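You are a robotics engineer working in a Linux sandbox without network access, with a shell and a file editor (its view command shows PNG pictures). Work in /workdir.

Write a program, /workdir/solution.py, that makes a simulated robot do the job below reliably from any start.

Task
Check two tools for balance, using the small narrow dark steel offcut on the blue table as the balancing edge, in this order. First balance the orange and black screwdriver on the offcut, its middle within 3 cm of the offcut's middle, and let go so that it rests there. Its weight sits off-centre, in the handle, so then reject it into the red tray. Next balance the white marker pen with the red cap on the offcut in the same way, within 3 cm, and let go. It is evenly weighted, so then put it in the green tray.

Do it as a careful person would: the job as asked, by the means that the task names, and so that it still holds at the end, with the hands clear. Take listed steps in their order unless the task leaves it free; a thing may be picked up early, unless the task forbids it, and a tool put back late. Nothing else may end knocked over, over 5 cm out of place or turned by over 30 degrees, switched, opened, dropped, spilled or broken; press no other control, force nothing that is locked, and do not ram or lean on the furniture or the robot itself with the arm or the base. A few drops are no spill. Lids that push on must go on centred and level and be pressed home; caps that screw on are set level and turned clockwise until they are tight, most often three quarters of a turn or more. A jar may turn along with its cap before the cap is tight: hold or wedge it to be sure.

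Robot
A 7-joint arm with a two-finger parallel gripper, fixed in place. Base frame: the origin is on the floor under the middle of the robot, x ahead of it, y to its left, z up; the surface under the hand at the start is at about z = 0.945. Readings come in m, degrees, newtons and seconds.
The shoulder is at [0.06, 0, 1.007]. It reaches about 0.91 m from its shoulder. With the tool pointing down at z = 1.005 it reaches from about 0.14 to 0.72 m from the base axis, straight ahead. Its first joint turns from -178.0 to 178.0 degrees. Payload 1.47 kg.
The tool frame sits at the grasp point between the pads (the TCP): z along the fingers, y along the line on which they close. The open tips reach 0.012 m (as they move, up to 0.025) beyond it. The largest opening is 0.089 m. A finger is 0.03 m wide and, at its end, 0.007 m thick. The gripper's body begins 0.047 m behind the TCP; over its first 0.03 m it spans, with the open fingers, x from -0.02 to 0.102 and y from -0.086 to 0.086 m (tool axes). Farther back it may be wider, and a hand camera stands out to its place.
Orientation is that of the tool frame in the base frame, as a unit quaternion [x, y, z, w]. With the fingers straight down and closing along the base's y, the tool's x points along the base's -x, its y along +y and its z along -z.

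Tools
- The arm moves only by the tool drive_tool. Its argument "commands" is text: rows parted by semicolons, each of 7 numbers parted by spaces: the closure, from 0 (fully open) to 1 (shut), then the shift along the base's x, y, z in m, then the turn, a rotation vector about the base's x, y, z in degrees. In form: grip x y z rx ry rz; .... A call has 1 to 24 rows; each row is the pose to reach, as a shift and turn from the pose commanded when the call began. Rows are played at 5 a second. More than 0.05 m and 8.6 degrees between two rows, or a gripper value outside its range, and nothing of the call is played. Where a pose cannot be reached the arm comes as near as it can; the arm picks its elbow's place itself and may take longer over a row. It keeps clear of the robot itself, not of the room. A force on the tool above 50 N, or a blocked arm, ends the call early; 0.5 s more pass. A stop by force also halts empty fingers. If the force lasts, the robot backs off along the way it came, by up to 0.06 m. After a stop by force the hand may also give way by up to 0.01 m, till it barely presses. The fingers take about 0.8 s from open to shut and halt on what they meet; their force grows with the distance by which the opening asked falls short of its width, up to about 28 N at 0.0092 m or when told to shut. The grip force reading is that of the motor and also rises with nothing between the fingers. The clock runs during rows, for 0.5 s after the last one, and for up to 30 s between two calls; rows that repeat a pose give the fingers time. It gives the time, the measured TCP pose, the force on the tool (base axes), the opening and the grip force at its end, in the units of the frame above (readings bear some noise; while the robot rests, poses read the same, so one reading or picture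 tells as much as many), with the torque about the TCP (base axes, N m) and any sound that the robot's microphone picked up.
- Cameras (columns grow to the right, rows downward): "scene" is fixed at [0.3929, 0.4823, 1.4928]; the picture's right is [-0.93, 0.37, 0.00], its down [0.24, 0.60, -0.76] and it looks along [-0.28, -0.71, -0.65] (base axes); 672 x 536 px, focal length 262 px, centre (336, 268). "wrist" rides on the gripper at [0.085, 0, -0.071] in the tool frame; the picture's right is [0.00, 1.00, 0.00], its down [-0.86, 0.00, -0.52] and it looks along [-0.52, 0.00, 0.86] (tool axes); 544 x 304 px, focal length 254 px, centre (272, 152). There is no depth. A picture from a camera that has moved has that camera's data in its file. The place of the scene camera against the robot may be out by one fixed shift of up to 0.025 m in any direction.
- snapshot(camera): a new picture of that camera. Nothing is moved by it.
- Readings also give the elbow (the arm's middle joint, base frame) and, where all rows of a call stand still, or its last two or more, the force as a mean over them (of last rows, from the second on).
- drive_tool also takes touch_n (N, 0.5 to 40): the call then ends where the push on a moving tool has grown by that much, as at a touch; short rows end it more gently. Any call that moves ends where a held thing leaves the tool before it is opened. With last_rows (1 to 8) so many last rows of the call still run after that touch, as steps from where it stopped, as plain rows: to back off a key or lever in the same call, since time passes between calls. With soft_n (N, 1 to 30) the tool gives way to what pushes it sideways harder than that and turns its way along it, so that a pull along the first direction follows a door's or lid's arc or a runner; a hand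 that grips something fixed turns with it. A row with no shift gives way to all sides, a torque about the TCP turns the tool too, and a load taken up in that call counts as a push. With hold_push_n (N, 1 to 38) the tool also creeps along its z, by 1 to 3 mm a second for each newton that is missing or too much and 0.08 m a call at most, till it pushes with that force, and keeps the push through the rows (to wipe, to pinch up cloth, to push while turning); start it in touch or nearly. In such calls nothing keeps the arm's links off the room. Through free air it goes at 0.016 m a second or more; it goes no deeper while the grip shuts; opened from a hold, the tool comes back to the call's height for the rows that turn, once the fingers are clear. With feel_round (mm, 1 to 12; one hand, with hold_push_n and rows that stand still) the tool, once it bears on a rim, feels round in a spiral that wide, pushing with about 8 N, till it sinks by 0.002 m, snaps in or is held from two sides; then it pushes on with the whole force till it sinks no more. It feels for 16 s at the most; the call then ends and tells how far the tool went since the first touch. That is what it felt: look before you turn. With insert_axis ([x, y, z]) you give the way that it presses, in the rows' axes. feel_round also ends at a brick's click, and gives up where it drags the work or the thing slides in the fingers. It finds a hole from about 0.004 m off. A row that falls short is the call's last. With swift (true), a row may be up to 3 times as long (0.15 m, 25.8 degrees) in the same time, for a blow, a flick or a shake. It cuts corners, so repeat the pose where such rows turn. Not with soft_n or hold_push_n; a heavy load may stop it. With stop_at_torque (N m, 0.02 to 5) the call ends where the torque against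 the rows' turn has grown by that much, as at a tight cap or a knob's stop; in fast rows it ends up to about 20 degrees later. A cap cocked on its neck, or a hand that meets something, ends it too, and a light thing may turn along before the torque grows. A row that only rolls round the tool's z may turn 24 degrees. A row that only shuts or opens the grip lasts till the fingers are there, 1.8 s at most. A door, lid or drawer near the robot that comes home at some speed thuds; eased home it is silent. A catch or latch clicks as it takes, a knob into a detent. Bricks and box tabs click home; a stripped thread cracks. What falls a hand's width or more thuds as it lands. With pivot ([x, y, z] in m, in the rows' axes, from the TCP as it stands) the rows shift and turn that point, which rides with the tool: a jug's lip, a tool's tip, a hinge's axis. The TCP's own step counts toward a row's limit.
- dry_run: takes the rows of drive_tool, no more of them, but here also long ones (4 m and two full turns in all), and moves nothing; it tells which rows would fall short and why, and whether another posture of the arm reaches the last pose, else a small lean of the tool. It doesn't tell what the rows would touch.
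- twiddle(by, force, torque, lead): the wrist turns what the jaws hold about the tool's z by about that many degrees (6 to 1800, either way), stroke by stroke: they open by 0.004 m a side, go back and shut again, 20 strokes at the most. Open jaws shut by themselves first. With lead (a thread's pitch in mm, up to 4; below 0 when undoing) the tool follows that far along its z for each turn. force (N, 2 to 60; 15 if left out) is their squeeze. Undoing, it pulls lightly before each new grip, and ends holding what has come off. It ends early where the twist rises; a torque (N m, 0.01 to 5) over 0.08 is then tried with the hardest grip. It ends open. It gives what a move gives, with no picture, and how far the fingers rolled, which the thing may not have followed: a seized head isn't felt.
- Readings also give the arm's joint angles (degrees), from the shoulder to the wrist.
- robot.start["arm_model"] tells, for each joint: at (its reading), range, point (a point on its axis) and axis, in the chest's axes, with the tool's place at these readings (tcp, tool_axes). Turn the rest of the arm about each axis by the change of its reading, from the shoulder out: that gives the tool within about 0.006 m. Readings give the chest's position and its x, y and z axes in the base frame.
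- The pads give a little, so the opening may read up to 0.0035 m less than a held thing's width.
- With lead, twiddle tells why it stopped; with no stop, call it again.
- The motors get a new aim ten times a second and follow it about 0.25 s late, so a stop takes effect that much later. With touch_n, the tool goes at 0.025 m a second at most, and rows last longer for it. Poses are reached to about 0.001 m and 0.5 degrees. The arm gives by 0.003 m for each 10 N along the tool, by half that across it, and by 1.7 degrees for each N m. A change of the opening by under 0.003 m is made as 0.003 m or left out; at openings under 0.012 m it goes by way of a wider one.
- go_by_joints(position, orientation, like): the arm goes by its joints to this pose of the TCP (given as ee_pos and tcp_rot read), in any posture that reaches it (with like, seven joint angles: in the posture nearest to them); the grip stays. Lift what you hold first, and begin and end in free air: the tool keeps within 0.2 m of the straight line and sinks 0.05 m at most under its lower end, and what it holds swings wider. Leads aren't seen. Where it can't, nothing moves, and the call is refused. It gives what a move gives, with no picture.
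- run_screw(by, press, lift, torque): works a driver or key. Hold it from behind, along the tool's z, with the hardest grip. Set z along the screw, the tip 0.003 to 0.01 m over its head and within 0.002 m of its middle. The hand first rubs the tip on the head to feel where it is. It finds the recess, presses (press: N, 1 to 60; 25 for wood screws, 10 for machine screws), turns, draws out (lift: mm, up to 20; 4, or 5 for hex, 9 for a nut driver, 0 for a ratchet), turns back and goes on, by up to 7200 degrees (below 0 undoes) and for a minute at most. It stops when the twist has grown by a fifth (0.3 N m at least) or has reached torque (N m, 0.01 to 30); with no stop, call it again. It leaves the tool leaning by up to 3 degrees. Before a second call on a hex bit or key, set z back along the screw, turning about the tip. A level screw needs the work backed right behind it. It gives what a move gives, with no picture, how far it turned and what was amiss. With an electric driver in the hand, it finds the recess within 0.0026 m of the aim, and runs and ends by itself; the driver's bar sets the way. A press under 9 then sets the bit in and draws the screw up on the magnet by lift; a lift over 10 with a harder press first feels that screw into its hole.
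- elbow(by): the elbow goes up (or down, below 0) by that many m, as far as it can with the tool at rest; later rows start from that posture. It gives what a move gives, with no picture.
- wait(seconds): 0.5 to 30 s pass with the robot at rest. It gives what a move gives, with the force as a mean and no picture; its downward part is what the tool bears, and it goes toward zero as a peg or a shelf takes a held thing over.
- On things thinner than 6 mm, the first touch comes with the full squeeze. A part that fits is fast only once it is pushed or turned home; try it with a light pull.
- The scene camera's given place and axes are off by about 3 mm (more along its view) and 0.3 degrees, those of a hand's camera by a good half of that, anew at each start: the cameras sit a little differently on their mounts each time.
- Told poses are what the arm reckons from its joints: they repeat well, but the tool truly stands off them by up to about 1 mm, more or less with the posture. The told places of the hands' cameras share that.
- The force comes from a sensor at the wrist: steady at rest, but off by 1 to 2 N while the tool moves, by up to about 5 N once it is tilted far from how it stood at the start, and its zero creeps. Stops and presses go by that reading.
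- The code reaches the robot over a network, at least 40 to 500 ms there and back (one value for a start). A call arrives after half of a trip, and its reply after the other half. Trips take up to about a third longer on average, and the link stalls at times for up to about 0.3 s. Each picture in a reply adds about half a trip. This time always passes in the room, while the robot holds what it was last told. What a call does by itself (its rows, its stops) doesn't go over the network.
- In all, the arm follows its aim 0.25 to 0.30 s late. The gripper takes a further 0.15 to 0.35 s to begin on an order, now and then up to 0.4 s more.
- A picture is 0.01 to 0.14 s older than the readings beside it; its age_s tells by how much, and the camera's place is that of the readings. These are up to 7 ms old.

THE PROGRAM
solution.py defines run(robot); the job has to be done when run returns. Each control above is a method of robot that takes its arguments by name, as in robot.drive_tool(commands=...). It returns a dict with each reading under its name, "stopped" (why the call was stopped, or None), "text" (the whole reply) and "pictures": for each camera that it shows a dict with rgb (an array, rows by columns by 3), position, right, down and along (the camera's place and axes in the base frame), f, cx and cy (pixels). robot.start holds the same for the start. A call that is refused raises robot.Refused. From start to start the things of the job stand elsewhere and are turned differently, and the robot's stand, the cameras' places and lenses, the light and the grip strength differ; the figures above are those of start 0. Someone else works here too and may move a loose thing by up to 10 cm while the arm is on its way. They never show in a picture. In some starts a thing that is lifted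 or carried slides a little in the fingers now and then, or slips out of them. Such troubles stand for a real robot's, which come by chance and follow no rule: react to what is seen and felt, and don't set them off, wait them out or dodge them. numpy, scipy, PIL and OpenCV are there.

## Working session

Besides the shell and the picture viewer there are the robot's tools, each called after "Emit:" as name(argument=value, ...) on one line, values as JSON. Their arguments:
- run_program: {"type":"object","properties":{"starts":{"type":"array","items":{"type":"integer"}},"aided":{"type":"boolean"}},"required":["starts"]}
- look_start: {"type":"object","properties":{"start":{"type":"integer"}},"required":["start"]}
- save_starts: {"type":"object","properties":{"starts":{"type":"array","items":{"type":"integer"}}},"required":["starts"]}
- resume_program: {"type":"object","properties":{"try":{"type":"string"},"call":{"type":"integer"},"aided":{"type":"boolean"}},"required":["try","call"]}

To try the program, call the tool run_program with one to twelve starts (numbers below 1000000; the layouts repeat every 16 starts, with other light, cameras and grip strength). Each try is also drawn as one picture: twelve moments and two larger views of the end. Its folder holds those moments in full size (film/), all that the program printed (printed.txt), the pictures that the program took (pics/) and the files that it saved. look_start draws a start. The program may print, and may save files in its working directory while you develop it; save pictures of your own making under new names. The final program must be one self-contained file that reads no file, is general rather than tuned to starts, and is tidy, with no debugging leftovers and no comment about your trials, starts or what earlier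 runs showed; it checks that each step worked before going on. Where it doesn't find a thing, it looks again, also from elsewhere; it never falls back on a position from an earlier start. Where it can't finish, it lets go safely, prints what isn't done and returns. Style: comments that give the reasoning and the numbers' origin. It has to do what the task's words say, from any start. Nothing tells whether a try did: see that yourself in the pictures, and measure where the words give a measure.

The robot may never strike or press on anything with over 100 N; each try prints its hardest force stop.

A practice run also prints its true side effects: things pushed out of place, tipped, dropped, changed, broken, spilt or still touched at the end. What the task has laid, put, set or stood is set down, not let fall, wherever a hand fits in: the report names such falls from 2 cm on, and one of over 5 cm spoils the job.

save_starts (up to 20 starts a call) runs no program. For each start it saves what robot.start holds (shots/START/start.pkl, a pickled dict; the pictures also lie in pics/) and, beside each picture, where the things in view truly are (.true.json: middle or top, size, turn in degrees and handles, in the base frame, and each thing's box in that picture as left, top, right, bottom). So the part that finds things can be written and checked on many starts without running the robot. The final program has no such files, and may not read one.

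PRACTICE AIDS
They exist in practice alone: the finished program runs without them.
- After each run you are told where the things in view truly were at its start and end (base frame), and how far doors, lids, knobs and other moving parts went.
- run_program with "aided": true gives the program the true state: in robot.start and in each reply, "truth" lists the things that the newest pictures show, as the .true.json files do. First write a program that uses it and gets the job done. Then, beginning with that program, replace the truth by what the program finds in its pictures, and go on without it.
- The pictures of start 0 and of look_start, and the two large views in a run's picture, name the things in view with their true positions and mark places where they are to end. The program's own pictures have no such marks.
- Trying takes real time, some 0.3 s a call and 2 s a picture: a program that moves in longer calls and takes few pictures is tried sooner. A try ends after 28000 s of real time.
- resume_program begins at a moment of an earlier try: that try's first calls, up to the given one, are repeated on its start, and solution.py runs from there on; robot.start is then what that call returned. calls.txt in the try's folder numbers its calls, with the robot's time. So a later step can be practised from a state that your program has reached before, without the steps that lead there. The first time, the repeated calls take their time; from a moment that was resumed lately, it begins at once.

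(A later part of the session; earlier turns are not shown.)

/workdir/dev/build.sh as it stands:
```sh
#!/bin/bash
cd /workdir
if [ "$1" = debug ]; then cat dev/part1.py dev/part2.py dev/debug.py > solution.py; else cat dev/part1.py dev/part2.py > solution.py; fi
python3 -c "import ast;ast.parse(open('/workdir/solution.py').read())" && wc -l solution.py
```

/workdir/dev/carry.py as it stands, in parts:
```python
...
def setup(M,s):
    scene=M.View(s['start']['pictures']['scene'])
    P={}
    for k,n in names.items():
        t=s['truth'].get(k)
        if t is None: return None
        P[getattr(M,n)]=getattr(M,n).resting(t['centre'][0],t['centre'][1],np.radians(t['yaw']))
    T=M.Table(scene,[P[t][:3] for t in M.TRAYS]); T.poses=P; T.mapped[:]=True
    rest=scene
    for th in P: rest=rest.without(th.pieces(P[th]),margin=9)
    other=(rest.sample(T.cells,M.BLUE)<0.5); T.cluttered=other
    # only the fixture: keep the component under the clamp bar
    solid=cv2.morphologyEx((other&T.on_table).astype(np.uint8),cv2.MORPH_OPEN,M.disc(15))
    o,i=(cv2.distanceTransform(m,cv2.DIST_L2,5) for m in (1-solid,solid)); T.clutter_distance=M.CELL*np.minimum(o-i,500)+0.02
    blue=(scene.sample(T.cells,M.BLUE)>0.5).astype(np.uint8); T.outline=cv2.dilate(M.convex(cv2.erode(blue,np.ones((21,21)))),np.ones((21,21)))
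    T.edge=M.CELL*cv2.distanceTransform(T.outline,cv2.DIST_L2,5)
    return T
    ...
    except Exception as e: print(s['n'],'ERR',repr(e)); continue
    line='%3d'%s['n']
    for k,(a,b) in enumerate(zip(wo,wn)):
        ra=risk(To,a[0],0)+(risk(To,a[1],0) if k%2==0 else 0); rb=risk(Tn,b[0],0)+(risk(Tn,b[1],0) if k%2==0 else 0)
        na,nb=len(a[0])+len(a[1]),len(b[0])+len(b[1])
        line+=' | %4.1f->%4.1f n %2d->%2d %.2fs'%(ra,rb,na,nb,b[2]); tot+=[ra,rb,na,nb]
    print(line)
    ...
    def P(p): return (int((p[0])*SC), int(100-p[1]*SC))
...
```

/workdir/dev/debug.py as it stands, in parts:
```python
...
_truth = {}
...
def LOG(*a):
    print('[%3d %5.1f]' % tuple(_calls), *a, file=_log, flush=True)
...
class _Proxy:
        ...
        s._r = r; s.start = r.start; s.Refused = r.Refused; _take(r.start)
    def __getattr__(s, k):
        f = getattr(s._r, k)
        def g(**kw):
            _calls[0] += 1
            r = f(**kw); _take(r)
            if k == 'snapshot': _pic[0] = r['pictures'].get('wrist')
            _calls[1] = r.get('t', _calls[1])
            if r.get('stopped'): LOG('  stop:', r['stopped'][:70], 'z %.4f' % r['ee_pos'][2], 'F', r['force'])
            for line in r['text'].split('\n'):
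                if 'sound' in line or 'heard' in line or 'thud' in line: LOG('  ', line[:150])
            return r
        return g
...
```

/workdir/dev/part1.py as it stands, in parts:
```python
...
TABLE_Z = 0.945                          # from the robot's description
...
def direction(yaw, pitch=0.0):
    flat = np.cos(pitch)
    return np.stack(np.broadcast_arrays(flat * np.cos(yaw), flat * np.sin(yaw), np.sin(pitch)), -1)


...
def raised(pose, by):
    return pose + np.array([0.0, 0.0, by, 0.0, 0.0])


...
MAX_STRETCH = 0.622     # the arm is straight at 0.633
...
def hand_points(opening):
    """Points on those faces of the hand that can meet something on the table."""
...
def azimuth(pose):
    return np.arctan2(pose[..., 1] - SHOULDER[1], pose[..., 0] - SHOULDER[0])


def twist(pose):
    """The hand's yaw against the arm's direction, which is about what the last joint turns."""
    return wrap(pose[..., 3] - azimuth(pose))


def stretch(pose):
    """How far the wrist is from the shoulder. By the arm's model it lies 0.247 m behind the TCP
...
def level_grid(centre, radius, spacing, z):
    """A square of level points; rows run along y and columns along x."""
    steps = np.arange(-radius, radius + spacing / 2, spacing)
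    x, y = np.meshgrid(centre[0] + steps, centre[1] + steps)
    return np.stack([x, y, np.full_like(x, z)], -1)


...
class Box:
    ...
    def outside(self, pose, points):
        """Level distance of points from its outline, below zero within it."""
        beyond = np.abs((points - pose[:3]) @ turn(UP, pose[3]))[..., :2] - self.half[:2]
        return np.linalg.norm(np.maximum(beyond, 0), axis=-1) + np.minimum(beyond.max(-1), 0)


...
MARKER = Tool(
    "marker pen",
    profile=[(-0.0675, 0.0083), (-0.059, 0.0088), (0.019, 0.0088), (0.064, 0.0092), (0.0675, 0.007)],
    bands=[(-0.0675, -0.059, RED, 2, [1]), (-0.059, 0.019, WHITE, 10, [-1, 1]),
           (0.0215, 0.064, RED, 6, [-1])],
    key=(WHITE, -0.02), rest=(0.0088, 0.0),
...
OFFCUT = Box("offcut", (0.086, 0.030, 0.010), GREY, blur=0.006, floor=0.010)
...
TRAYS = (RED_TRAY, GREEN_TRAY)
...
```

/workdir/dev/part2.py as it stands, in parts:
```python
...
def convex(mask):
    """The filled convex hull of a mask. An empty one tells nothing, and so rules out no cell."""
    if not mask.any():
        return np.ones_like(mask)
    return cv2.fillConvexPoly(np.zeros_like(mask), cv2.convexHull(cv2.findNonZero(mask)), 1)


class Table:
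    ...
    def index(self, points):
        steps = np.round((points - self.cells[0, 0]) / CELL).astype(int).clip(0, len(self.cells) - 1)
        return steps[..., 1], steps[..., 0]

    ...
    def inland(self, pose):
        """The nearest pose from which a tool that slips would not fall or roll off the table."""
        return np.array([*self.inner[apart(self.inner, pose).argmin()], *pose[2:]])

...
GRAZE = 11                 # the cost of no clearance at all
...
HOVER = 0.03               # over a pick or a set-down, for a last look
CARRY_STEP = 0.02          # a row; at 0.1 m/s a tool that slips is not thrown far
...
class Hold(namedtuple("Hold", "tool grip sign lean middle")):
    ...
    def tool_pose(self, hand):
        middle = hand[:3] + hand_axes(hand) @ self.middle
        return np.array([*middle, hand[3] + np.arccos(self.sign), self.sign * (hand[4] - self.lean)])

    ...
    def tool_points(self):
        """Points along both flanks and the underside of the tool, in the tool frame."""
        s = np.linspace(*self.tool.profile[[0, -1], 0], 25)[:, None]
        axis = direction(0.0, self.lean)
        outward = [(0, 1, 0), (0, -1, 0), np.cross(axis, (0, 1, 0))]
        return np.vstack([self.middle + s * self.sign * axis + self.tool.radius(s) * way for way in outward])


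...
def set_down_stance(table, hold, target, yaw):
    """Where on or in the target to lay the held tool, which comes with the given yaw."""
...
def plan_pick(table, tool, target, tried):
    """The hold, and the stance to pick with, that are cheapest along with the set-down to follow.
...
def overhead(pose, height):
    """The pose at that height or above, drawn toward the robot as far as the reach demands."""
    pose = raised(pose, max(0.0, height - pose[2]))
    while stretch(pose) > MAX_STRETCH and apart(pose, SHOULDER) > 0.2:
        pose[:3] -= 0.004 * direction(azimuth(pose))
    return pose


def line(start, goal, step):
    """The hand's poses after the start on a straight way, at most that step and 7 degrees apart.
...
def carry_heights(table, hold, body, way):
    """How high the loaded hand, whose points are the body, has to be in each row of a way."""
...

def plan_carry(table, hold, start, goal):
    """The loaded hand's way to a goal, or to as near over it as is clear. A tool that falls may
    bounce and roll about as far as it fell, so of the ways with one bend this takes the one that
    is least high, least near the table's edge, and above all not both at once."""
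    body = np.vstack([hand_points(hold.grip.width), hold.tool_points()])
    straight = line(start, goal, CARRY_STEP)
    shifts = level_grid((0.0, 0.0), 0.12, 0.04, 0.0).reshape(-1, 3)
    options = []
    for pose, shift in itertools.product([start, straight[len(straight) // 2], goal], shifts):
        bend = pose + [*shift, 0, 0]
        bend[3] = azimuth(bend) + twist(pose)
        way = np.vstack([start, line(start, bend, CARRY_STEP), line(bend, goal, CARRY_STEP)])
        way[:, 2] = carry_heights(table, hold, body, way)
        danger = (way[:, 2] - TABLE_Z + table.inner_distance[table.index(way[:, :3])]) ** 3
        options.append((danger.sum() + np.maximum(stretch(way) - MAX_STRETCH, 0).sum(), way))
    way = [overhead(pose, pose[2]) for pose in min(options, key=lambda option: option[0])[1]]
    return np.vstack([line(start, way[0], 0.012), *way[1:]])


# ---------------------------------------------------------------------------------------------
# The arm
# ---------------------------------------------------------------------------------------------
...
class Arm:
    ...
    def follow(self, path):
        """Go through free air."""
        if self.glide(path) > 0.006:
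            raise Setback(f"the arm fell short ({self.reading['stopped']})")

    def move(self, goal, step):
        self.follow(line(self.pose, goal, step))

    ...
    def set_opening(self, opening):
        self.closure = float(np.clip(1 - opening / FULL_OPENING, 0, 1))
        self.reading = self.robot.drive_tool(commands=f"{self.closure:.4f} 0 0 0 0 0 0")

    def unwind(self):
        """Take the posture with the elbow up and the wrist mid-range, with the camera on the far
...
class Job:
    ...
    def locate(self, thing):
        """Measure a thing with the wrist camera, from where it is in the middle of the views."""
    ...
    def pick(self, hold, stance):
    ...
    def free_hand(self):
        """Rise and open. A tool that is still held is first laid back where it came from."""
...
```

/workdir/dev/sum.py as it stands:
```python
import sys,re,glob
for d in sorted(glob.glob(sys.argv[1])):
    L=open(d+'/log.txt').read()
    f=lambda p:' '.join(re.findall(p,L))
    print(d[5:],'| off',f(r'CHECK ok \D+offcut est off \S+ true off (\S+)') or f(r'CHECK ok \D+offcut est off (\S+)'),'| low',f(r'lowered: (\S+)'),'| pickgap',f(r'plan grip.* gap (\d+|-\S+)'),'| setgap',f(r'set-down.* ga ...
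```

View /tmp/carry.png

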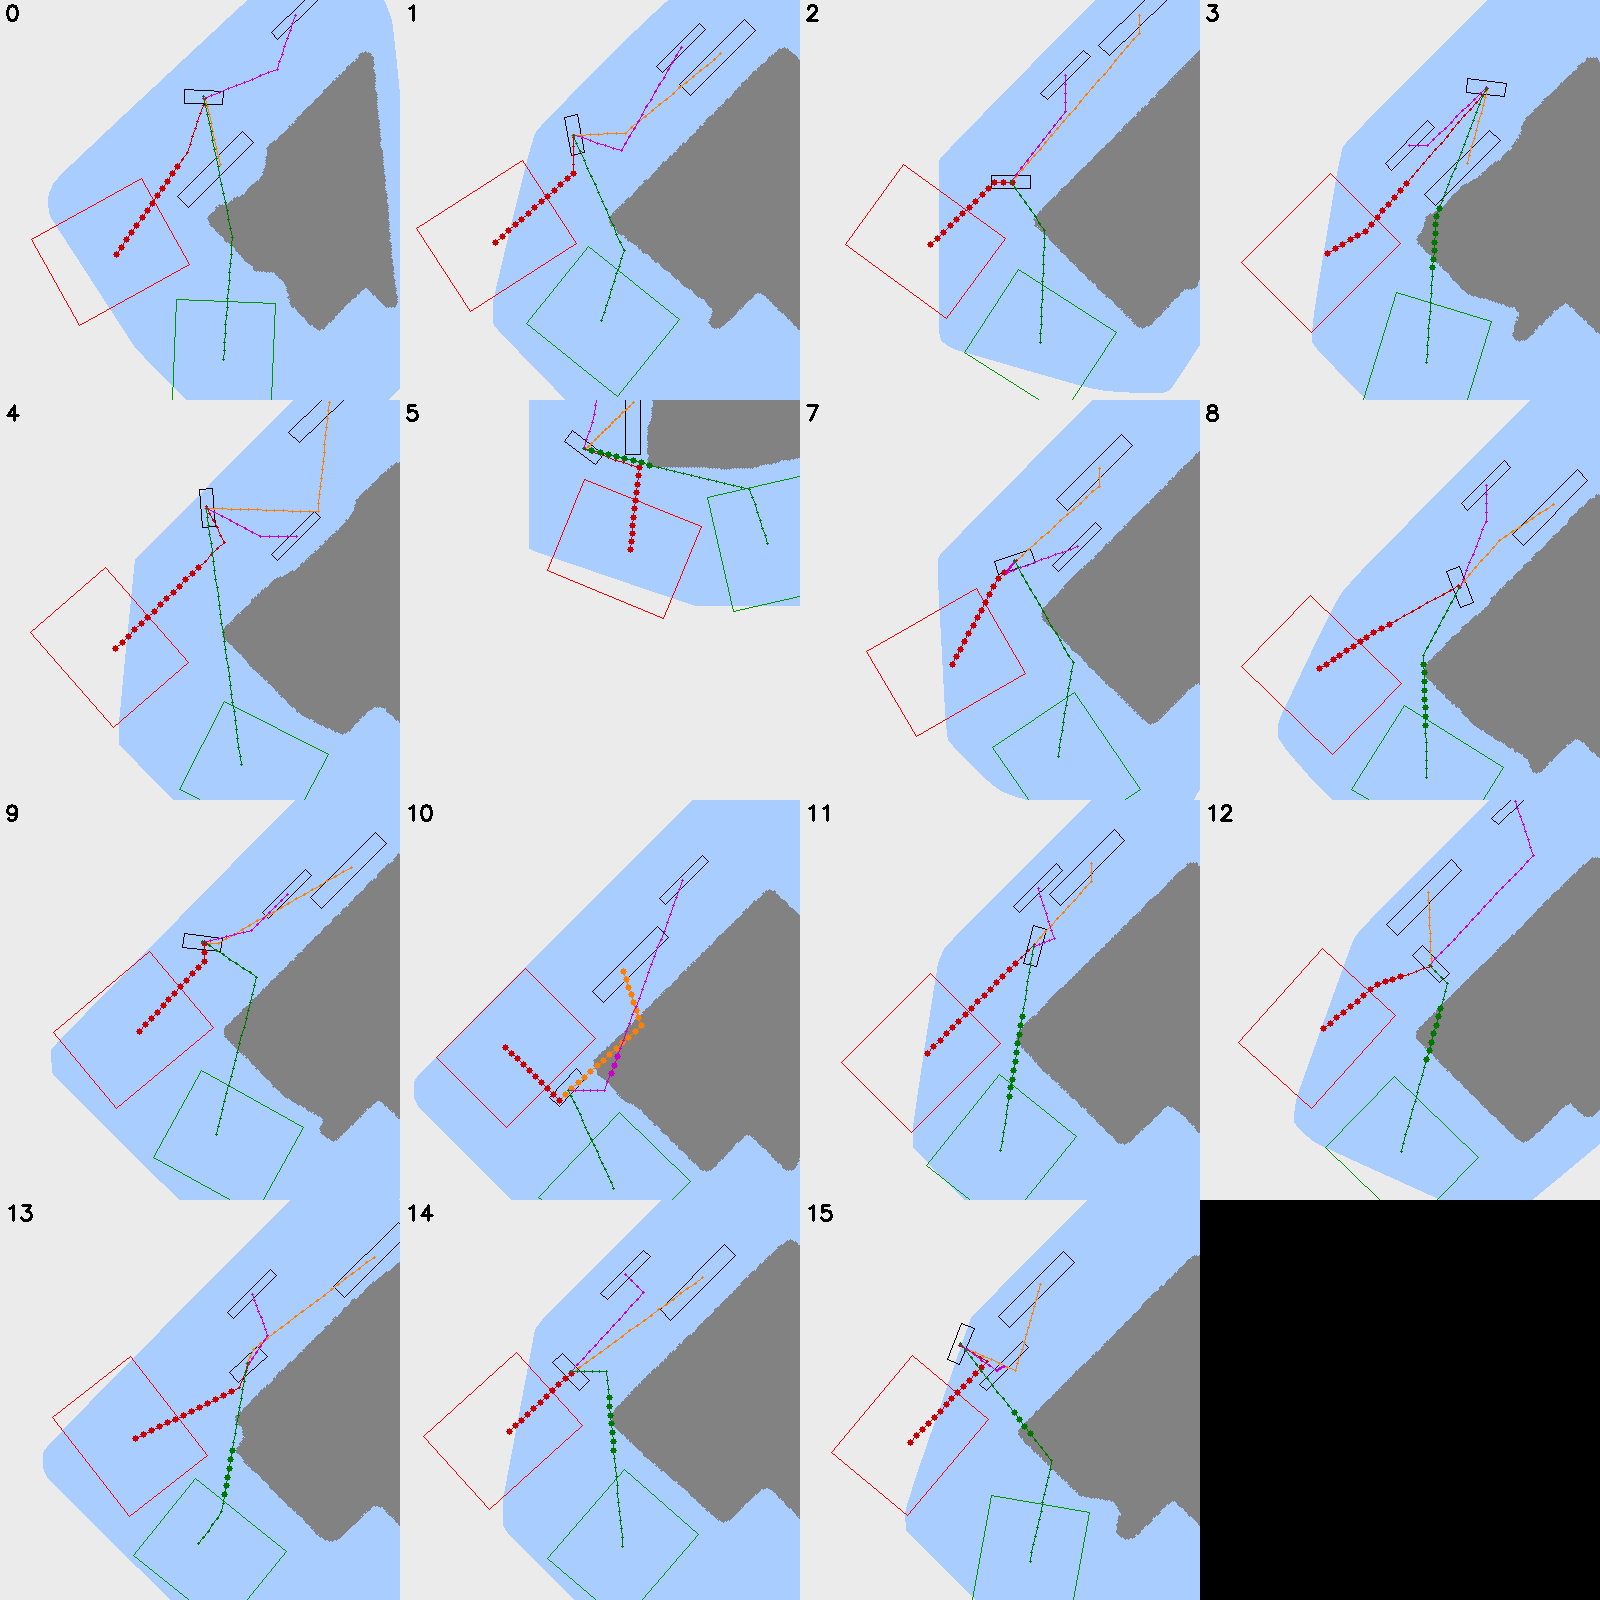

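```bash
cd /workdir && python3 - <<'E'
s=open('dev/carry.py').read()
s=s.replace("    T.edge=M.CELL","    for t in M.TRAYS: T.outline[t.outside(P[t],T.cells)<-0.005]=1\n    T.outline=M.convex(T.outline)\n    T.edge=M.CELL")
s=s.replace("    line='%3d'%s['n']","    line='%3d'%s['n']\n    if s['n']==15:\n        for T,w in ((To,wo),(Tn,wn)):\n            for k in (0,1): print('   ',' '.join('%d/%d'%(1e3*T.edge[T.index(p[:3])],1e3*(p[2]-0.975)) for p in w[k][0]))")
s=s.replace(" %.2fs'%(ra,rb,na,nb,b[2])","'%(ra,rb,na,nb)")
open('dev/carry.py','w').write(s)
E
for w in 1 2 3; do sed "s/TABLE_Z + table.inner_distance/TABLE_Z + $w * table.inner_distance/" <(cat dev/part1.py dev/part2.py) > dev/sol.py; echo "weight $w"; python3 dev/carry.py | egrep -v "^ +(0|2|3|5|7|8|10|11|13) "; done
```

```text
weight 1
  1 |  0.7-> 0.5 n 22->23 |  2.0-> 1.0 n 28->28 |  0.7-> 0.5 n 20->23 |  0.4-> 0.4 n 27->29
  4 |  2.5-> 1.8 n 23->29 |  2.7-> 1.5 n 32->34 |  0.8-> 0.8 n 14->14 |  1.0-> 1.0 n 35->35
  9 |  2.8-> 0.4 n 29->22 |  3.1-> 2.4 n 28->28 |  0.4-> 0.3 n 15->15 |  0.7-> 0.3 n 28->33
 12 |  0.6-> 0.6 n 12->12 |  0.6-> 0.9 n 27->27 |  1.6-> 0.9 n 24->27 |  0.1-> 0.1 n 27->29
 14 |  0.4-> 0.1 n 28->21 |  1.0-> 1.0 n 25->25 |  1.1-> 0.6 n 23->18 |  0.2-> 0.1 n 29->31
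    75/28 75/37 79/37 82/37 89/37 93/37 98/37 102/37 109/37 113/37 117/37 121/37 114/37 105/37 98/37 90/37 82/37 72/37 64/47 56/62 50/62
    50/38 50/48 50/58 50/68 50/78 58/79 69/79 79/79 89/79 100/79 109/79 117/79 117/79 116/79 117/79 117/79 116/79 116/79
    75/28 75/37 82/37 91/37 100/37 107/37 116/37 126/37 133/37 141/37 151/37 158/37 166/37 176/37 158/37 140/37 121/37 103/37 85/37 68/38 50/38
    50/38 50/38 67/38 83/37 99/37 116/49 117/64 119/79 120/79 121/79 122/79 124/79 123/79 122/79 119/79 119/79 117/79 117/79 116/79
 15 |  4.9-> 1.5 n 26->22 |  6.5-> 2.5 n 28->29 |  1.1-> 1.0 n 13->15 |  1.6-> 1.2 n 32->35
[  48.3681328    30.09947148 1489.         1495.        ]
weight 2
  1 |  0.7-> 0.4 n 22->25 |  2.0-> 1.1 n 28->29 |  0.7-> 0.4 n 20->25 |  0.4-> 0.4 n 27->29
  4 |  2.5-> 1.8 n 23->29 |  2.7-> 1.3 n 32->37 |  0.8-> 0.7 n 14->16 |  1.0-> 1.0 n 35->35
  9 |  2.8-> 0.4 n 29->22 |  3.1-> 0.7 n 28->31 |  0.4-> 0.3 n 15->17 |  0.7-> 0.3 n 28->33
 12 |  0.6-> 0.5 n 12->15 |  0.6-> 0.9 n 27->27 |  1.6-> 0.9 n 24->27 |  0.1-> 0.1 n 27->29
 14 |  0.4-> 0.1 n 28->21 |  1.0-> 1.0 n 25->25 |  1.1-> 0.6 n 23->18 |  0.2-> 0.1 n 29->31
    75/28 75/37 79/37 82/37 89/37 93/37 98/37 102/37 109/37 113/37 117/37 121/37 114/37 105/37 98/37 90/37 82/37 72/37 64/47 56/62 50/62
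    50/38 50/48 50/58 50/68 50/78 58/79 69/79 79/79 89/79 100/79 109/79 117/79 117/79 116/79 117/79 117/79 116/79 116/79
    75/28 75/37 82/37 91/37 100/37 107/37 116/37 126/37 133/37 141/37 151/37 158/37 166/37 176/37 158/37 140/37 121/37 103/37 85/37 68/38 50/38
    50/38 50/38 67/38 83/37 99/37 116/49 117/64 119/79 120/79 121/79 122/79 124/79 123/79 122/79 119/79 119/79 117/79 117/79 116/79
 15 |  4.9-> 1.5 n 26->22 |  6.5-> 2.5 n 28->29 |  1.1-> 1.0 n 13->15 |  1.6-> 1.2 n 32->35
[  48.3681328    27.72756749 1489.         1525.        ]
weight 3
  1 |  0.7-> 0.4 n 22->25 |  2.0-> 1.0 n 28->30 |  0.7-> 0.4 n 20->25 |  0.4-> 0.4 n 27->29
  4 |  2.5-> 1.8 n 23->29 |  2.7-> 1.3 n 32->37 |  0.8-> 0.7 n 14->16 |  1.0-> 1.0 n 35->35
  9 |  2.8-> 0.4 n 29->22 |  3.1-> 0.7 n 28->31 |  0.4-> 0.3 n 15->17 |  0.7-> 0.3 n 28->33
 12 |  0.6-> 0.5 n 12->15 |  0.6-> 0.9 n 27->27 |  1.6-> 0.9 n 24->27 |  0.1-> 0.1 n 27->29
 14 |  0.4-> 0.1 n 28->21 |  1.0-> 1.0 n 25->25 |  1.1-> 0.6 n 23->18 |  0.2-> 0.1 n 29->31
    75/28 75/37 79/37 82/37 89/37 93/37 98/37 102/37 109/37 113/37 117/37 121/37 114/37 105/37 98/37 90/37 82/37 72/37 64/47 56/62 50/62
    50/38 50/48 50/58 50/68 50/78 58/79 69/79 79/79 89/79 100/79 109/79 117/79 117/79 116/79 117/79 117/79 116/79 116/79
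    75/28 75/37 88/37 100/37 113/37 127/37 140/37 152/37 165/37 179/37 191/44 204/45 217/45 229/45 212/45 196/45 180/44 162/37 147/37 131/37 114/37 98/37 81/37 65/38 50/38
    50/38 50/38 67/38 83/37 99/37 116/49 117/64 119/79 120/79 121/79 122/79 124/79 123/79 122/79 119/79 119/79 117/79 117/79 116/79
 15 |  4.9-> 1.5 n 26->26 |  6.5-> 2.5 n 28->29 |  1.1-> 1.0 n 13->15 |  1.6-> 1.2 n 32->35
[  48.3681328    27.59941843 1489.         1531.        ]
```

```bash
cd /workdir && python3 - <<'E'
f='dev/part2.py'; s=open(f).read()
a=s.find('def plan_carry('); e='    return np.vstack([line(start, way[0], 0.012), *way[1:]])\n'; b=s.find(e)+len(e)
s=s[:a]+'''def plan_carry(table, hold, start, goal):
    """The loaded hand's way to a goal, or to as near over it as is clear: the safest of many
    with one bend. A tool that falls a hand's width may bounce off the table, so a row is the more
    dangerous the higher it is and the nearer to the edge, and most of all when it is both."""
    body = np.vstack([hand_points(hold.grip.width), hold.tool_points()])
    straight = line(start, goal, CARRY_STEP)
    shifts = level_grid((0.0, 0.0), 0.12, 0.04, 0.0).reshape(-1, 3)  # enough to get in from the edge
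    options = []
    for pose, shift in itertools.product([start, straight[len(straight) // 2], goal], shifts):
        bend = pose + [*shift, 0, 0]
        bend[3] = azimuth(bend) + twist(pose)
        way = np.vstack([start, line(start, bend, CARRY_STEP), line(bend, goal, CARRY_STEP)])
        way[:, 2] = carry_heights(table, hold, body, way)
        # By these weights a row at the edge counts as much as about fifty well inland.
        danger = (way[:, 2] - TABLE_Z + 2 * table.inner_distance[table.index(way[:, :3])]) ** 3
        out_of_reach = np.maximum(stretch(way) - MAX_STRETCH, 0)
        options.append((np.sum(danger + out_of_reach), way))
    _, way = min(options, key=lambda option: option[0])
    way = [overhead(pose, pose[2]) for pose in way]
    return np.vstack([line(start, way[0], 0.012), *way[1:]])
'''+s[b:]
open(f,'w').write(s)
E
python3 -c "print(((0.068+0.2)/0.068)**3, ((0.068+0.18)/0.068)**3)"
cat dev/part1.py dev/part2.py > dev/sol.py; awk '{ if (length>m) m=length } END {print m}' dev/sol.py dev/final_c.py; python3 dev/carry.py | tail -1; dev/build.sh debug
```

```text
61.2177895379605 48.50966822715245
110
[  48.3681328    27.72756749 1489.         1525.        ]
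1250 solution.py
```

Emit:
run_program(starts=[351,31,319,308,346,9,14,1,5,2], aided=true)

```text
start 351: the program ran to its end; ended at 303 s after 194 calls; force stops 0; side effects: none; picture: runs/042_start351/film.png
truly, at the start (base frame, m): cross screwdriver middle [0.525, 0.024, 0.96], turned -135.0 degrees; steel offcut middle [0.357, -0.098, 0.95], turned -112.0 degrees; red scrap tray middle [0.244, -0.302, 0.975], turned -130.0 degrees; marker pen middle [0.454, -0.147, 0.954], turned -135.0 degrees; green finished work tray middle [0.512, -0.581, 0.965], turned -100.0 degrees
truly, at the end (base frame, m): cross screwdriver middle [0.243, -0.301, 0.964], turned 99.0 degrees; steel offcut middle [0.357, -0.098, 0.95], turned -112.0 degrees; red scrap tray middle [0.244, -0.302, 0.975], turned -130.0 degrees; marker pen middle [0.511, -0.581, 0.958], turned 130.0 degrees; green finished work tray middle [0.512, -0.581, 0.965], turned -100.0 degrees; flange nut middle [0.634, -0.322, 0.99], turned -135.0 degrees; flange nut middle [0.704, -0.393, 0.99], turned -135.0 degrees; clamp bar middle [0.767, -0.19, 0.978], turned -135.0 degrees; steel coupon middle [0.775, -0.198, 0.971], turned -135.0 degrees
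screwdriver to offcut: the screwdriver has moved
screwdriver to red tray: the screwdriver slipped out of the fingers

start 31: the program ran to its end; ended at 296 s after 152 calls; force stops 0; side effects: none; picture: runs/042_start31/film.png
truly, at the start (base frame, m): cross screwdriver middle [0.525, 0.024, 0.96], turned -135.0 degrees; steel offcut middle [0.357, -0.098, 0.95], turned -112.0 degrees; red scrap tray middle [0.244, -0.302, 0.975], turned -130.0 degrees; marker pen middle [0.454, -0.147, 0.954], turned -135.0 degrees; green finished work tray middle [0.512, -0.581, 0.965], turned -100.0 degrees; flange nut middle [0.634, -0.322, 0.99], turned -135.0 degrees
truly, at the end (base frame, m): cross screwdriver middle [0.241, -0.3, 0.964], turned 100.0 degrees; steel offcut middle [0.357, -0.098, 0.95], turned -112.0 degrees; red scrap tray middle [0.244, -0.302, 0.975], turned -130.0 degrees; marker pen middle [0.511, -0.578, 0.958], turned 130.0 degrees; green finished work tray middle [0.512, -0.581, 0.965], turned -100.0 degrees; flange nut middle [0.634, -0.322, 0.99], turned -135.0 degrees; flange nut middle [0.704, -0.393, 0.99], turned -135.0 degrees; clamp bar middle [0.767, -0.189, 0.978], turned -135.0 degrees

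start 319: the program ran to its end; ended at 357 s after 200 calls; force stops 0; side effects: none; picture: runs/042_start319/film.png
truly, at the start (base frame, m): cross screwdriver middle [0.525, 0.024, 0.96], turned -135.0 degrees; steel offcut middle [0.357, -0.098, 0.95], turned -112.0 degrees; red scrap tray middle [0.244, -0.302, 0.975], turned -130.0 degrees; marker pen middle [0.454, -0.147, 0.954], turned -135.0 degrees; green finished work tray middle [0.512, -0.581, 0.965], turned -100.0 degrees
truly, at the end (base frame, m): cross screwdriver middle [0.243, -0.301, 0.957], turned 100.0 degrees; steel offcut middle [0.357, -0.098, 0.95], turned -112.0 degrees; red scrap tray middle [0.244, -0.302, 0.975], turned -130.0 degrees; marker pen middle [0.511, -0.579, 0.957], turned 130.0 degrees; green finished work tray middle [0.512, -0.581, 0.965], turned -100.0 degrees; flange nut middle [0.634, -0.322, 0.99], turned -135.0 degrees; flange nut middle [0.704, -0.393, 0.99], turned -135.0 degrees
screwdriver to offcut: the screwdriver slipped out of the fingers
screwdriver to red tray: the screwdriver slipped out of the fingers

start 308: the program ran to its end; ended at 1648 s after 1224 calls; force stops 0; side effects: marker on the floor; picture: runs/042_start308/film.png
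truly, at the start (base frame, m): cross screwdriver middle [0.725, 0.211, 0.96], turned -135.0 degrees; steel offcut middle [0.461, -0.018, 0.95], turned 95.0 degrees; red scrap tray middle [0.243, -0.328, 0.975], turned -49.0 degrees; marker pen middle [0.658, -0.08, 0.954], turned -135.0 degrees; green finished work tray middle [0.565, -0.604, 0.965], turned 153.0 degrees
truly, at the end (base frame, m): cross screwdriver middle [0.243, -0.329, 0.964], turned 171.0 degrees; steel offcut middle [0.461, -0.018, 0.95], turned 95.0 degrees; red scrap tray middle [0.243, -0.328, 0.975], turned -49.0 degrees; green finished work tray middle [0.565, -0.604, 0.965], turned 153.0 degrees; flange nut middle [0.899, -0.056, 0.99], turned -135.0 degrees
truly, parts that move: cover glass drawer slides from 0 (shut) to 82 (open) mm: -0 at the start, -0 to -0 on the way, -0 at the end
marker pen to offcut: the marker pen slipped out of the fingers
marker pen to offcut: the marker pen is nowhere to be seen
marker pen to offcut: the marker pen is nowhere to be seen
marker pen to offcut: the marker pen is nowhere to be seen
marker pen to offcut: the marker pen is nowhere to be seen
marker pen to offcut: the marker pen is nowhere to be seen
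marker pen to offcut: the marker pen is nowhere to be seen
marker pen to offcut: the marker pen is nowhere to be seen
marker pen to offcut: the marker pen is nowhere to be seen
Not done: marker pen to offcut, marker pen to green tray

start 346: the program ran to its end; ended at 293 s after 153 calls; force stops 0; side effects: none; picture: runs/042_start346/film.png
truly, at the start (base frame, m): cross screwdriver middle [0.513, -0.143, 0.96], turned -135.0 degrees; steel offcut middle [0.373, -0.417, 0.95], turned -133.0 degrees; red scrap tray middle [0.258, -0.329, 0.975], turned -135.0 degrees; marker pen middle [0.631, 0.045, 0.954], turned -135.0 degrees; green finished work tray middle [0.477, -0.643, 0.965], turned -134.0 degrees
truly, at the end (base frame, m): cross screwdriver middle [0.258, -0.327, 0.964], turned 35.0 degrees; steel offcut middle [0.373, -0.417, 0.95], turned -133.0 degrees; red scrap tray middle [0.258, -0.329, 0.975], turned -135.0 degrees; marker pen middle [0.478, -0.639, 0.958], turned 126.0 degrees; green finished work tray middle [0.477, -0.643, 0.965], turned -134.0 degrees; flange nut middle [0.563, -0.393, 0.99], turned -135.0 degrees; flange nut middle [0.634, -0.464, 0.99], turned -135.0 degrees; clamp bar middle [0.696, -0.26, 0.978], turned -135.0 degrees; steel clamping fixture middle [0.731, -0.295, 0.976], turned -135.0 degrees; clamp bar middle [0.767, -0.331, 0.978], turned -135.0 degrees

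start 9: the program ran to its end; ended at 234 s after 151 calls; force stops 0; side effects: none; picture: runs/042_start9/film.png
truly, at the start (base frame, m): cross screwdriver middle [0.774, 0.066, 0.96], turned -135.0 degrees; steel offcut middle [0.45, -0.095, 0.95], turned 173.0 degrees; red scrap tray middle [0.296, -0.289, 0.975], turned 40.0 degrees; marker pen middle [0.638, 0.013, 0.954], turned -135.0 degrees; green finished work tray middle [0.508, -0.539, 0.965], turned 151.0 degrees; flange nut middle [0.634, -0.322, 0.99], turned -135.0 degrees
truly, at the end (base frame, m): cross screwdriver middle [0.295, -0.287, 0.964], turned 171.0 degrees; steel offcut middle [0.45, -0.095, 0.95], turned 173.0 degrees; red scrap tray middle [0.296, -0.289, 0.975], turned 40.0 degrees; marker pen middle [0.481, -0.522, 0.958], turned -69.0 degrees; green finished work tray middle [0.508, -0.539, 0.965], turned 151.0 degrees; flange nut middle [0.634, -0.322, 0.99], turned -135.0 degrees; flange nut middle [0.704, -0.393, 0.99], turned -135.0 degrees
truly, parts that move: cover glass drawer slides from 0 (shut) to 82 (open) mm: -0 at the start, -0 to -0 on the way, -0 at the end

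start 14: the program ran to its end; ended at 231 s after 151 calls; force stops 0; side effects: none; picture: runs/042_start14/film.png
truly, at the start (base frame, m): cross screwdriver middle [0.662, 0.039, 0.96], turned -135.0 degrees; steel offcut middle [0.38, -0.159, 0.95], turned -45.0 degrees; red scrap tray middle [0.229, -0.291, 0.975], turned -138.0 degrees; marker pen middle [0.501, 0.056, 0.954], turned -135.0 degrees; green finished work tray middle [0.496, -0.548, 0.965], turned -131.0 degrees; flange nut middle [0.598, -0.287, 0.99], turned -135.0 degrees
truly, at the end (base frame, m): cross screwdriver middle [0.229, -0.292, 0.964], turned 172.0 degrees; steel offcut middle [0.38, -0.159, 0.95], turned -45.0 degrees; red scrap tray middle [0.229, -0.291, 0.975], turned -138.0 degrees; marker pen middle [0.498, -0.547, 0.958], turned 149.0 degrees; green finished work tray middle [0.496, -0.548, 0.965], turned -131.0 degrees; flange nut middle [0.598, -0.287, 0.99], turned -135.0 degrees; clamp bar middle [0.731, -0.154, 0.978], turned -135.0 degrees; steel clamping fixture middle [0.767, -0.19, 0.976], turned -135.0 degrees; clamp bar middle [0.802, -0.225, 0.978], turned -135.0 degrees

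start 1: the program ran to its end; ended at 477 s after 293 calls; force stops 0; side effects: none; picture: runs/042_start1/film.png
truly, at the start (base frame, m): cross screwdriver middle [0.706, 0.095, 0.96], turned -135.0 degrees; steel offcut middle [0.388, -0.078, 0.95], turned 100.0 degrees; red scrap tray middle [0.214, -0.302, 0.975], turned 33.0 degrees; marker pen middle [0.625, 0.116, 0.954], turned -135.0 degrees; green finished work tray middle [0.451, -0.492, 0.965], turned -39.0 degrees; flange nut middle [0.598, -0.287, 0.99], turned -135.0 degrees; clamp bar middle [0.731, -0.154, 0.978], turned -135.0 degrees; steel coupon middle [0.74, -0.163, 0.971], turned -135.0 degrees; flange nut middle [0.669, -0.358, 0.99], turned -135.0 degrees; steel clamping fixture middle [0.767, -0.189, 0.976], turned -135.0 degrees
truly, at the end (base frame, m): cross screwdriver middle [0.212, -0.303, 0.957], turned 164.0 degrees; steel offcut middle [0.388, -0.078, 0.95], turned 100.0 degrees; red scrap tray middle [0.214, -0.302, 0.975], turned 33.0 degrees; marker pen middle [0.451, -0.49, 0.958], turned 150.0 degrees; green finished work tray middle [0.451, -0.492, 0.965], turned -39.0 degrees; flange nut middle [0.598, -0.287, 0.99], turned -135.0 degrees; flange nut middle [0.669, -0.358, 0.99], turned -135.0 degrees; clamp bar middle [0.731, -0.154, 0.978], turned -135.0 degrees; steel clamping fixture middle [0.767, -0.189, 0.976], turned -135.0 degrees; clamp bar middle [0.802, -0.225, 0.978], turned -135.0 degrees
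truly, parts that move: cover glass drawer slides from 0 (shut) to 82 (open) mm: -0 at the start, -0 to -0 on the way, -0 at the end
screwdriver to offcut: the screwdriver has moved
screwdriver to offcut: the screwdriver had to be rolled out from a wall first
screwdriver to red tray: the screwdriver slipped out of the fingers

start 5: the program ran to its end; ended at 302 s after 172 calls; force stops 0; side effects: none; picture: runs/042_start5/film.png
truly, at the start (base frame, m): cross screwdriver middle [0.518, 0.202, 0.96], turned -90.0 degrees; steel offcut middle [0.409, 0.116, 0.95], turned 143.0 degrees; red scrap tray middle [0.498, -0.108, 0.975], turned 158.0 degrees; marker pen middle [0.46, 0.444, 0.954], turned -90.0 degrees; green finished work tray middle [0.82, -0.097, 0.965], turned -77.0 degrees
truly, at the end (base frame, m): cross screwdriver middle [0.496, -0.109, 0.964], turned 168.0 degrees; steel offcut middle [0.409, 0.116, 0.95], turned 143.0 degrees; red scrap tray middle [0.498, -0.108, 0.975], turned 158.0 degrees; marker pen middle [0.819, -0.096, 0.958], turned 174.0 degrees; green finished work tray middle [0.82, -0.097, 0.965], turned -77.0 degrees; flange nut middle [0.676, 0.17, 0.99], turned -90.0 degrees; flange nut middle [0.776, 0.17, 0.99], turned -90.0 degrees
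screwdriver to offcut: the screwdriver has moved

start 2: the program ran to its end; ended at 238 s after 152 calls; force stops 0; side effects: none; picture: runs/042_start2/film.png
truly, at the start (base frame, m): cross screwdriver middle [0.747, 0.182, 0.96], turned -135.0 degrees; steel offcut middle [0.469, -0.182, 0.95], turned 0.0 degrees; red scrap tray middle [0.278, -0.315, 0.975], turned -36.0 degrees; marker pen middle [0.59, 0.055, 0.954], turned -135.0 degrees; green finished work tray middle [0.535, -0.539, 0.965], turned -33.0 degrees; flange nut middle [0.669, -0.287, 0.99], turned -135.0 degrees; flange nut middle [0.74, -0.358, 0.99], turned -135.0 degrees
truly, at the end (base frame, m): cross screwdriver middle [0.276, -0.316, 0.964], turned 154.0 degrees; steel offcut middle [0.469, -0.181, 0.95], turned 0.0 degrees; red scrap tray middle [0.278, -0.315, 0.975], turned -36.0 degrees; marker pen middle [0.532, -0.539, 0.958], turned -73.0 degrees; green finished work tray middle [0.535, -0.539, 0.965], turned -33.0 degrees; flange nut middle [0.669, -0.287, 0.99], turned -135.0 degrees; flange nut middle [0.74, -0.358, 0.99], turned -135.0 degrees
```

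```bash
cd /workdir && python3 dev/sum.py 'runs/042_*' | cut -c1-260; grep -n "transfer marker" runs/042_start308/log.txt | head -2; awk '/transfer marker/{c++} c==1' runs/042_start308/log.txt | cut -c1-220 | head -40; for s in 351 319 1; do echo "--- $s"; grep -B4 -A9 "SETBACK.*slipped" runs/042_start$s/log.txt | grep -v "look\|TRUE" | cut -c1-200; done
```

```text
042_start1 | off 14.8 3.2 | low -0.2 0.1 -0.2 3.6 | pickgap 23 18 57 21 89 63 | setgap 55 24 24 63 49 | grips -0.015 -0.015 -0.015 -0.047 0.000 0.000 | F  |  
042_start14 | off 13.2 2.2 | low 0.3 0.1 0.1 -0.7 | pickgap 28 9 130 8 | setgap 12 24 9 38 | grips -0.015 -0.015 0.000 0.000 | F  |  
042_start2 | off 14.4 3.0 | low 0.2 0.5 -0.6 -0.2 | pickgap 81 53 120 61 | setgap 12 34 42 44 | grips -0.015 -0.015 0.000 0.000 | F  |  
042_start308 | off 15.0 | low 0.4 -0.3 | pickgap 123 191 4 | setgap 151 34 83 | grips -0.015 -0.015 0.000 | F marker marker marker marker marker marker marker marker marker marker marker marker marker marker marker marker marker marker marker marker marker mar
042_start31 | off 14.9 1.4 | low 0.4 0.0 0.3 3.2 | pickgap 98 31 58 22 | setgap 19 24 30 47 | grips -0.015 -0.015 0.000 0.000 | F  |  
042_start319 | off 12.2 2.2 | low 0.7 1.0 -0.1 0.4 | pickgap 96 114 31 25 51 20 | setgap 18 18 24 24 30 47 | grips -0.015 -0.015 -0.015 -0.015 0.000 0.000 | F  |  
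042_start346 | off 14.9 9.2 | low 0.5 0.4 -0.1 0.1 | pickgap 52 7 84 6 | setgap 5 27 5 36 | grips -0.047 -0.047 0.000 0.000 | F  |  
042_start351 | off 9.2 3.0 | low -0.2 2.6 -0.4 1.0 | pickgap 98 16 30 20 56 20 | setgap 20 24 24 29 47 | grips -0.015 -0.015 -0.015 -0.015 0.000 0.000 | F  |  
042_start5 | off 13.6 3.2 | low -0.2 0.4 -0.5 0.4 | pickgap 12 14 16 55 14 | setgap 17 34 28 36 | grips 0.022 -0.015 -0.015 0.000 0.000 | F  |  
042_start9 | off 18.0 3.2 | low 0.9 0.3 -0.2 0.4 | pickgap 15 40 64 67 | setgap 28 24 40 39 | grips -0.015 -0.015 0.000 0.000 | F  |  
41:[ 80 132.9] === transfer marker pen -> offcut
55:[102 164.6] === transfer marker pen -> offcut
[ 80 132.9] === transfer marker pen -> offcut
[ 86 139.4]   look offcut [ 0.46 -0.02  0.95] 0.22 True q [-33 -32  29 128  17  69  -7]
[ 86 139.4] located offcut (0.460 -0.020 0.9500 yaw 95 pitch 0.0) err along -1.9 lat 1.4 z 0.0 yaw 0.5 (tilt 0.0)
[ 90 143.6]   look marker pen [ 0.655 -0.091  0.954] 0.22 True q [-44  -8  28 120  13  37 -15]
[ 90 143.6] located marker pen (0.660 -0.082 0.9517 yaw -135 pitch 0.0) err along 0.6 lat 2.8 z -2.3 yaw -0.4 (tilt 0.0)
[ 90 143.6] plan grip 0.000 sign -1 lean 0 cost 5.6 open 0.0250 (0.660 -0.082 0.9727 yaw 45 pitch 0.0) gap 4.4
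[ 99 157.7]   TRUE middle [ 0.507 -1.419 18.201] foot/top [0.975, 0.995]
[ 99 157.7]   held: middle [-0.  -0.  18.9] lean 0.0 open 0.0168 err along 0.5 lat 1.4 z -0.7 yaw -0.4 (tilt 2.0)
[ 99 157.7] picked; opening 0.0168 force 27.3 q [-31  30  33  75 -16  80 -44]
[ 99 157.7] set-down cost 0.0 open 0.0360 rel 90 off 0.0 gap 83.9
[ 99 157.7] carry 30 30 30 30 30 31 32 34 35 36 37 38 40 40
[100 161.5]   stop: stopped in row 14: the held thing left the tool; the commanded pose is z 1.0113 F [0.3, 0.3, -0.1]
[100 161.5] SETBACK the marker pen slipped out of the fingers
[101 162.7]    heard: thud
--- 351
[ 83 130.7] picked; opening 0.0276 force 1.9 q [-27 -34   7 140   1  72  59]
[ 83 130.7] set-down cost 0.0 open 0.0460 rel 50 off 0.0 gap 24.1
[ 83 130.7] carry 41 41 40 50 65 80 81 81 81 81 81 81 81 81 81 81 81
[ 84 131.7]   stop: stopped in row 1: the held thing left the tool; the commanded pose is  z 1.0135 F [-0.2, -0.2, -0.4]
[ 84 131.7] SETBACK the screwdriver slipped out of the fingers
[ 86 134.8] === transfer screwdriver -> red tray
[ 92 142.4] located red tray (0.242 -0.303 0.9750 yaw 50 pitch 0.0) err along 2.5 lat -1.0 z 0.0 yaw -0.4 (tilt 0.0)
[ 96 148.6] located screwdriver (0.340 -0.110 0.9675 yaw 140 pitch -0.9) err along -1.8 lat 3.3 z -3.5 yaw 0.6 (tilt 22.0)
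[ 96 148.6] plan grip -0.015 sign -1 lean 0 cost 0.0 open 0.0460 (0.351 -0.119 0.9832 yaw -40 pitch 3.0) gap 20.4
[105 162.6]   held: middle [-15.      0.     14.633] lean 0.0 open 0.0276 err along -1.7 lat 1.1 z -2.7 yaw 1.8 (tilt 16.0)
[105 162.6] picked; opening 0.0276 force 28.0 q [-25 -34   2 141   1  71  17]
--- 319
[ 28  52.1] picked; opening 0.028 force 28.9 q [-37  -2  39 114   4  66 -44]
[ 28  52.1] set-down cost 1.9 open 0.0460 rel 30 off 12.2 gap 18.3
[ 28  52.1] carry 39 39 39 39 39 39 39 39 39 39 39 39 39 53 68 74 74 74 68 53 40
[ 29  54.3]   stop: stopped in row 4: the held thing left the tool; the commanded pose is  z 1.0134 F [-0.4, 0.2, 0.8]
[ 29  54.3] SETBACK the screwdriver slipped out of the fingers
[ 31  57.8] === transfer screwdriver -> offcut
[ 37  64.8] located offcut (0.355 -0.098 0.9500 yaw 68 pitch 0.0) err along 1.1 lat -1.6 z 0.0 yaw 0.1 (tilt 0.0)
[ 45  77.6] located screwdriver (0.497 0.045 0.9603 yaw -123 pitch -3.2) err along 1.4 lat 0.3 z 7.3 yaw 0.1 (tilt 173.0)
[ 45  77.6] plan grip -0.015 sign -1 lean 0 cost 0.1 open 0.0460 (0.505 0.057 0.9732 yaw 57 pitch 3.0) gap 114.3
[ 54  95.7]   held: middle [-15.      0.     14.633] lean 0.0 open 0.028 err along 0.7 lat -0.4 z 5.6 yaw 0.5 (tilt 173.0)
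--
[ 89 158.6] picked; opening 0.0285 force 27.8 q [-27 -35   8 141   2  73  61]
[ 89 158.6] set-down cost 0.0 open 0.0460 rel 50 off 0.0 gap 24.1
[ 89 158.6] carry 40 40 53 68 68 80 81 81 81 81 81 81 81 81 81 81 81
[ 90 161.3]   stop: stopped in row 7: the held thing left the tool; the commanded pose is  z 1.0534 F [0.2, -0.5, 0.6]
[ 90 161.3] SETBACK the screwdriver slipped out of the fingers
[ 92 164.3] === transfer screwdriver -> red tray
[ 98 172.3] located red tray (0.242 -0.301 0.9750 yaw 50 pitch 0.0) err along 0.2 lat -2.2 z 0.0 yaw -0.3 (tilt 0.0)
[102 179.1] located screwdriver (0.367 -0.114 0.9656 yaw 128 pitch -10.0) err along 0.5 lat 2.3 z 5.6 yaw 0.8 (tilt 167.0)
[102 179.1] plan grip -0.015 sign -1 lean 0 cost 0.0 open 0.0460 (0.374 -0.124 0.9826 yaw -52 pitch 10.0) gap 25.5
[111 195.6]   held: middle [-15.      0.     14.633] lean 0.0 open 0.0285 err along 0.1 lat 1.3 z 5.3 yaw 1.1 (tilt 167.0)
[111 195.6] picked; opening 0.0285 force 27.9 q [-30 -35   9 143   1  64  30]
--- 1
[179 314.9] picked; opening 0.0284 force 25.7 q [-17 -29   4 137   0  70  38]
[179 314.9] set-down cost 0.1 open 0.0460 rel 50 off 0.0 gap 24.1
[179 314.9] carry 40 40 40 48 63 78 81 81 81 81 81 81 81 81 81 81 81
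[180 317.0]   stop: stopped in row 6: the held thing left the tool; the commanded pose is  z 1.0413 F [-0.2, -0.1, -0.5]
[180 317.0] SETBACK the screwdriver slipped out of the fingers
[182 319.8] === transfer screwdriver -> red tray
[188 325.7] located red tray (0.215 -0.303 0.9750 yaw 33 pitch 0.0) err along 0.5 lat -1.3 z 0.0 yaw -0.4 (tilt 0.0)
[196 333.9] located screwdriver (0.419 -0.061 0.9580 yaw 158 pitch -1.8) err along -3.3 lat -2.3 z 3.0 yaw -0.7 (tilt 157.0)
[196 333.9] plan grip -0.047 sign -1 lean 0 cost 1.9 open 0.0515 (0.462 -0.078 0.9735 yaw -22 pitch 3.0) gap 21.8
[205 347.1]   held: middle [-47.     -0.     13.267] lean 0.0 open 0.0332 err along -2.5 lat -0.9 z 2.6 yaw -0.7 (tilt 159.0)
```

```bash
cd /workdir && cat > dev/drop.py <<'E'

def run(robot):
    global _log
    _log = open('log.txt', 'w')
    robot = _Proxy(robot); job = Job(robot); arm = job.arm; table = job.table
    rng = np.random.default_rng(int(abs(robot.start['ee_pos'][0]) * 1e6))
    for k in range(16):
        tool = MARKER; h = (0.03, 0.015)[k % 2]
        try:
            job.tried = []; job.free_hand(); arm.unwind()
            if k == 0:
                for t in TRAYS: job.locate(t)
            job.locate(OFFCUT); job.locate(tool)
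            hold, stance = plan_pick(table, tool, OFFCUT, [])
            if stance.cost > GRAZE: LOG('DROP wall'); break
            job.pick(hold, stance)
            st = set_down_stance(table, arm.hold, OFFCUT, arm.hold.tool_pose(arm.pose)[3])
            hand = st.hand + [*rng.uniform(-0.003, 0.003, 2), 0, rng.uniform(-0.5, 0.5), rng.uniform(-0.05, 0.05)]
            arm.follow(plan_carry(table, arm.hold, arm.pose, raised(hand, HOVER)))
            arm.move(raised(hand, h), step=0.005)
            p = arm.hold.tool_pose(arm.pose); job.hints[tool] = p[:3]; arm.hold = None
            arm.set_opening(0.022); arm.reading = robot.wait(seconds=2)
            job.free_hand(); job.locate(tool)
            d = _truth[tool][:3] - p[:3]
            LOG('DROP h %d along %.0f lat %.0f z %.3f' % (1e3 * h, 1e3 * d @ direction(p[3]), 1e3 * d @ direction(p[3] + np.pi / 2), _truth[tool][2]))
        except Setback as e:
            LOG('DROP setback', e)
            if 'nowhere' in str(e): break
E
cat dev/part1.py dev/part2.py dev/debug.py dev/drop.py > solution.py; sed -i 's/^    def __getattr__(s, k):/    def __getattr__(s, k):/' solution.py; python3 -c "import ast;ast.parse(open('solution.py').read())"
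```

```text
(no output)
```

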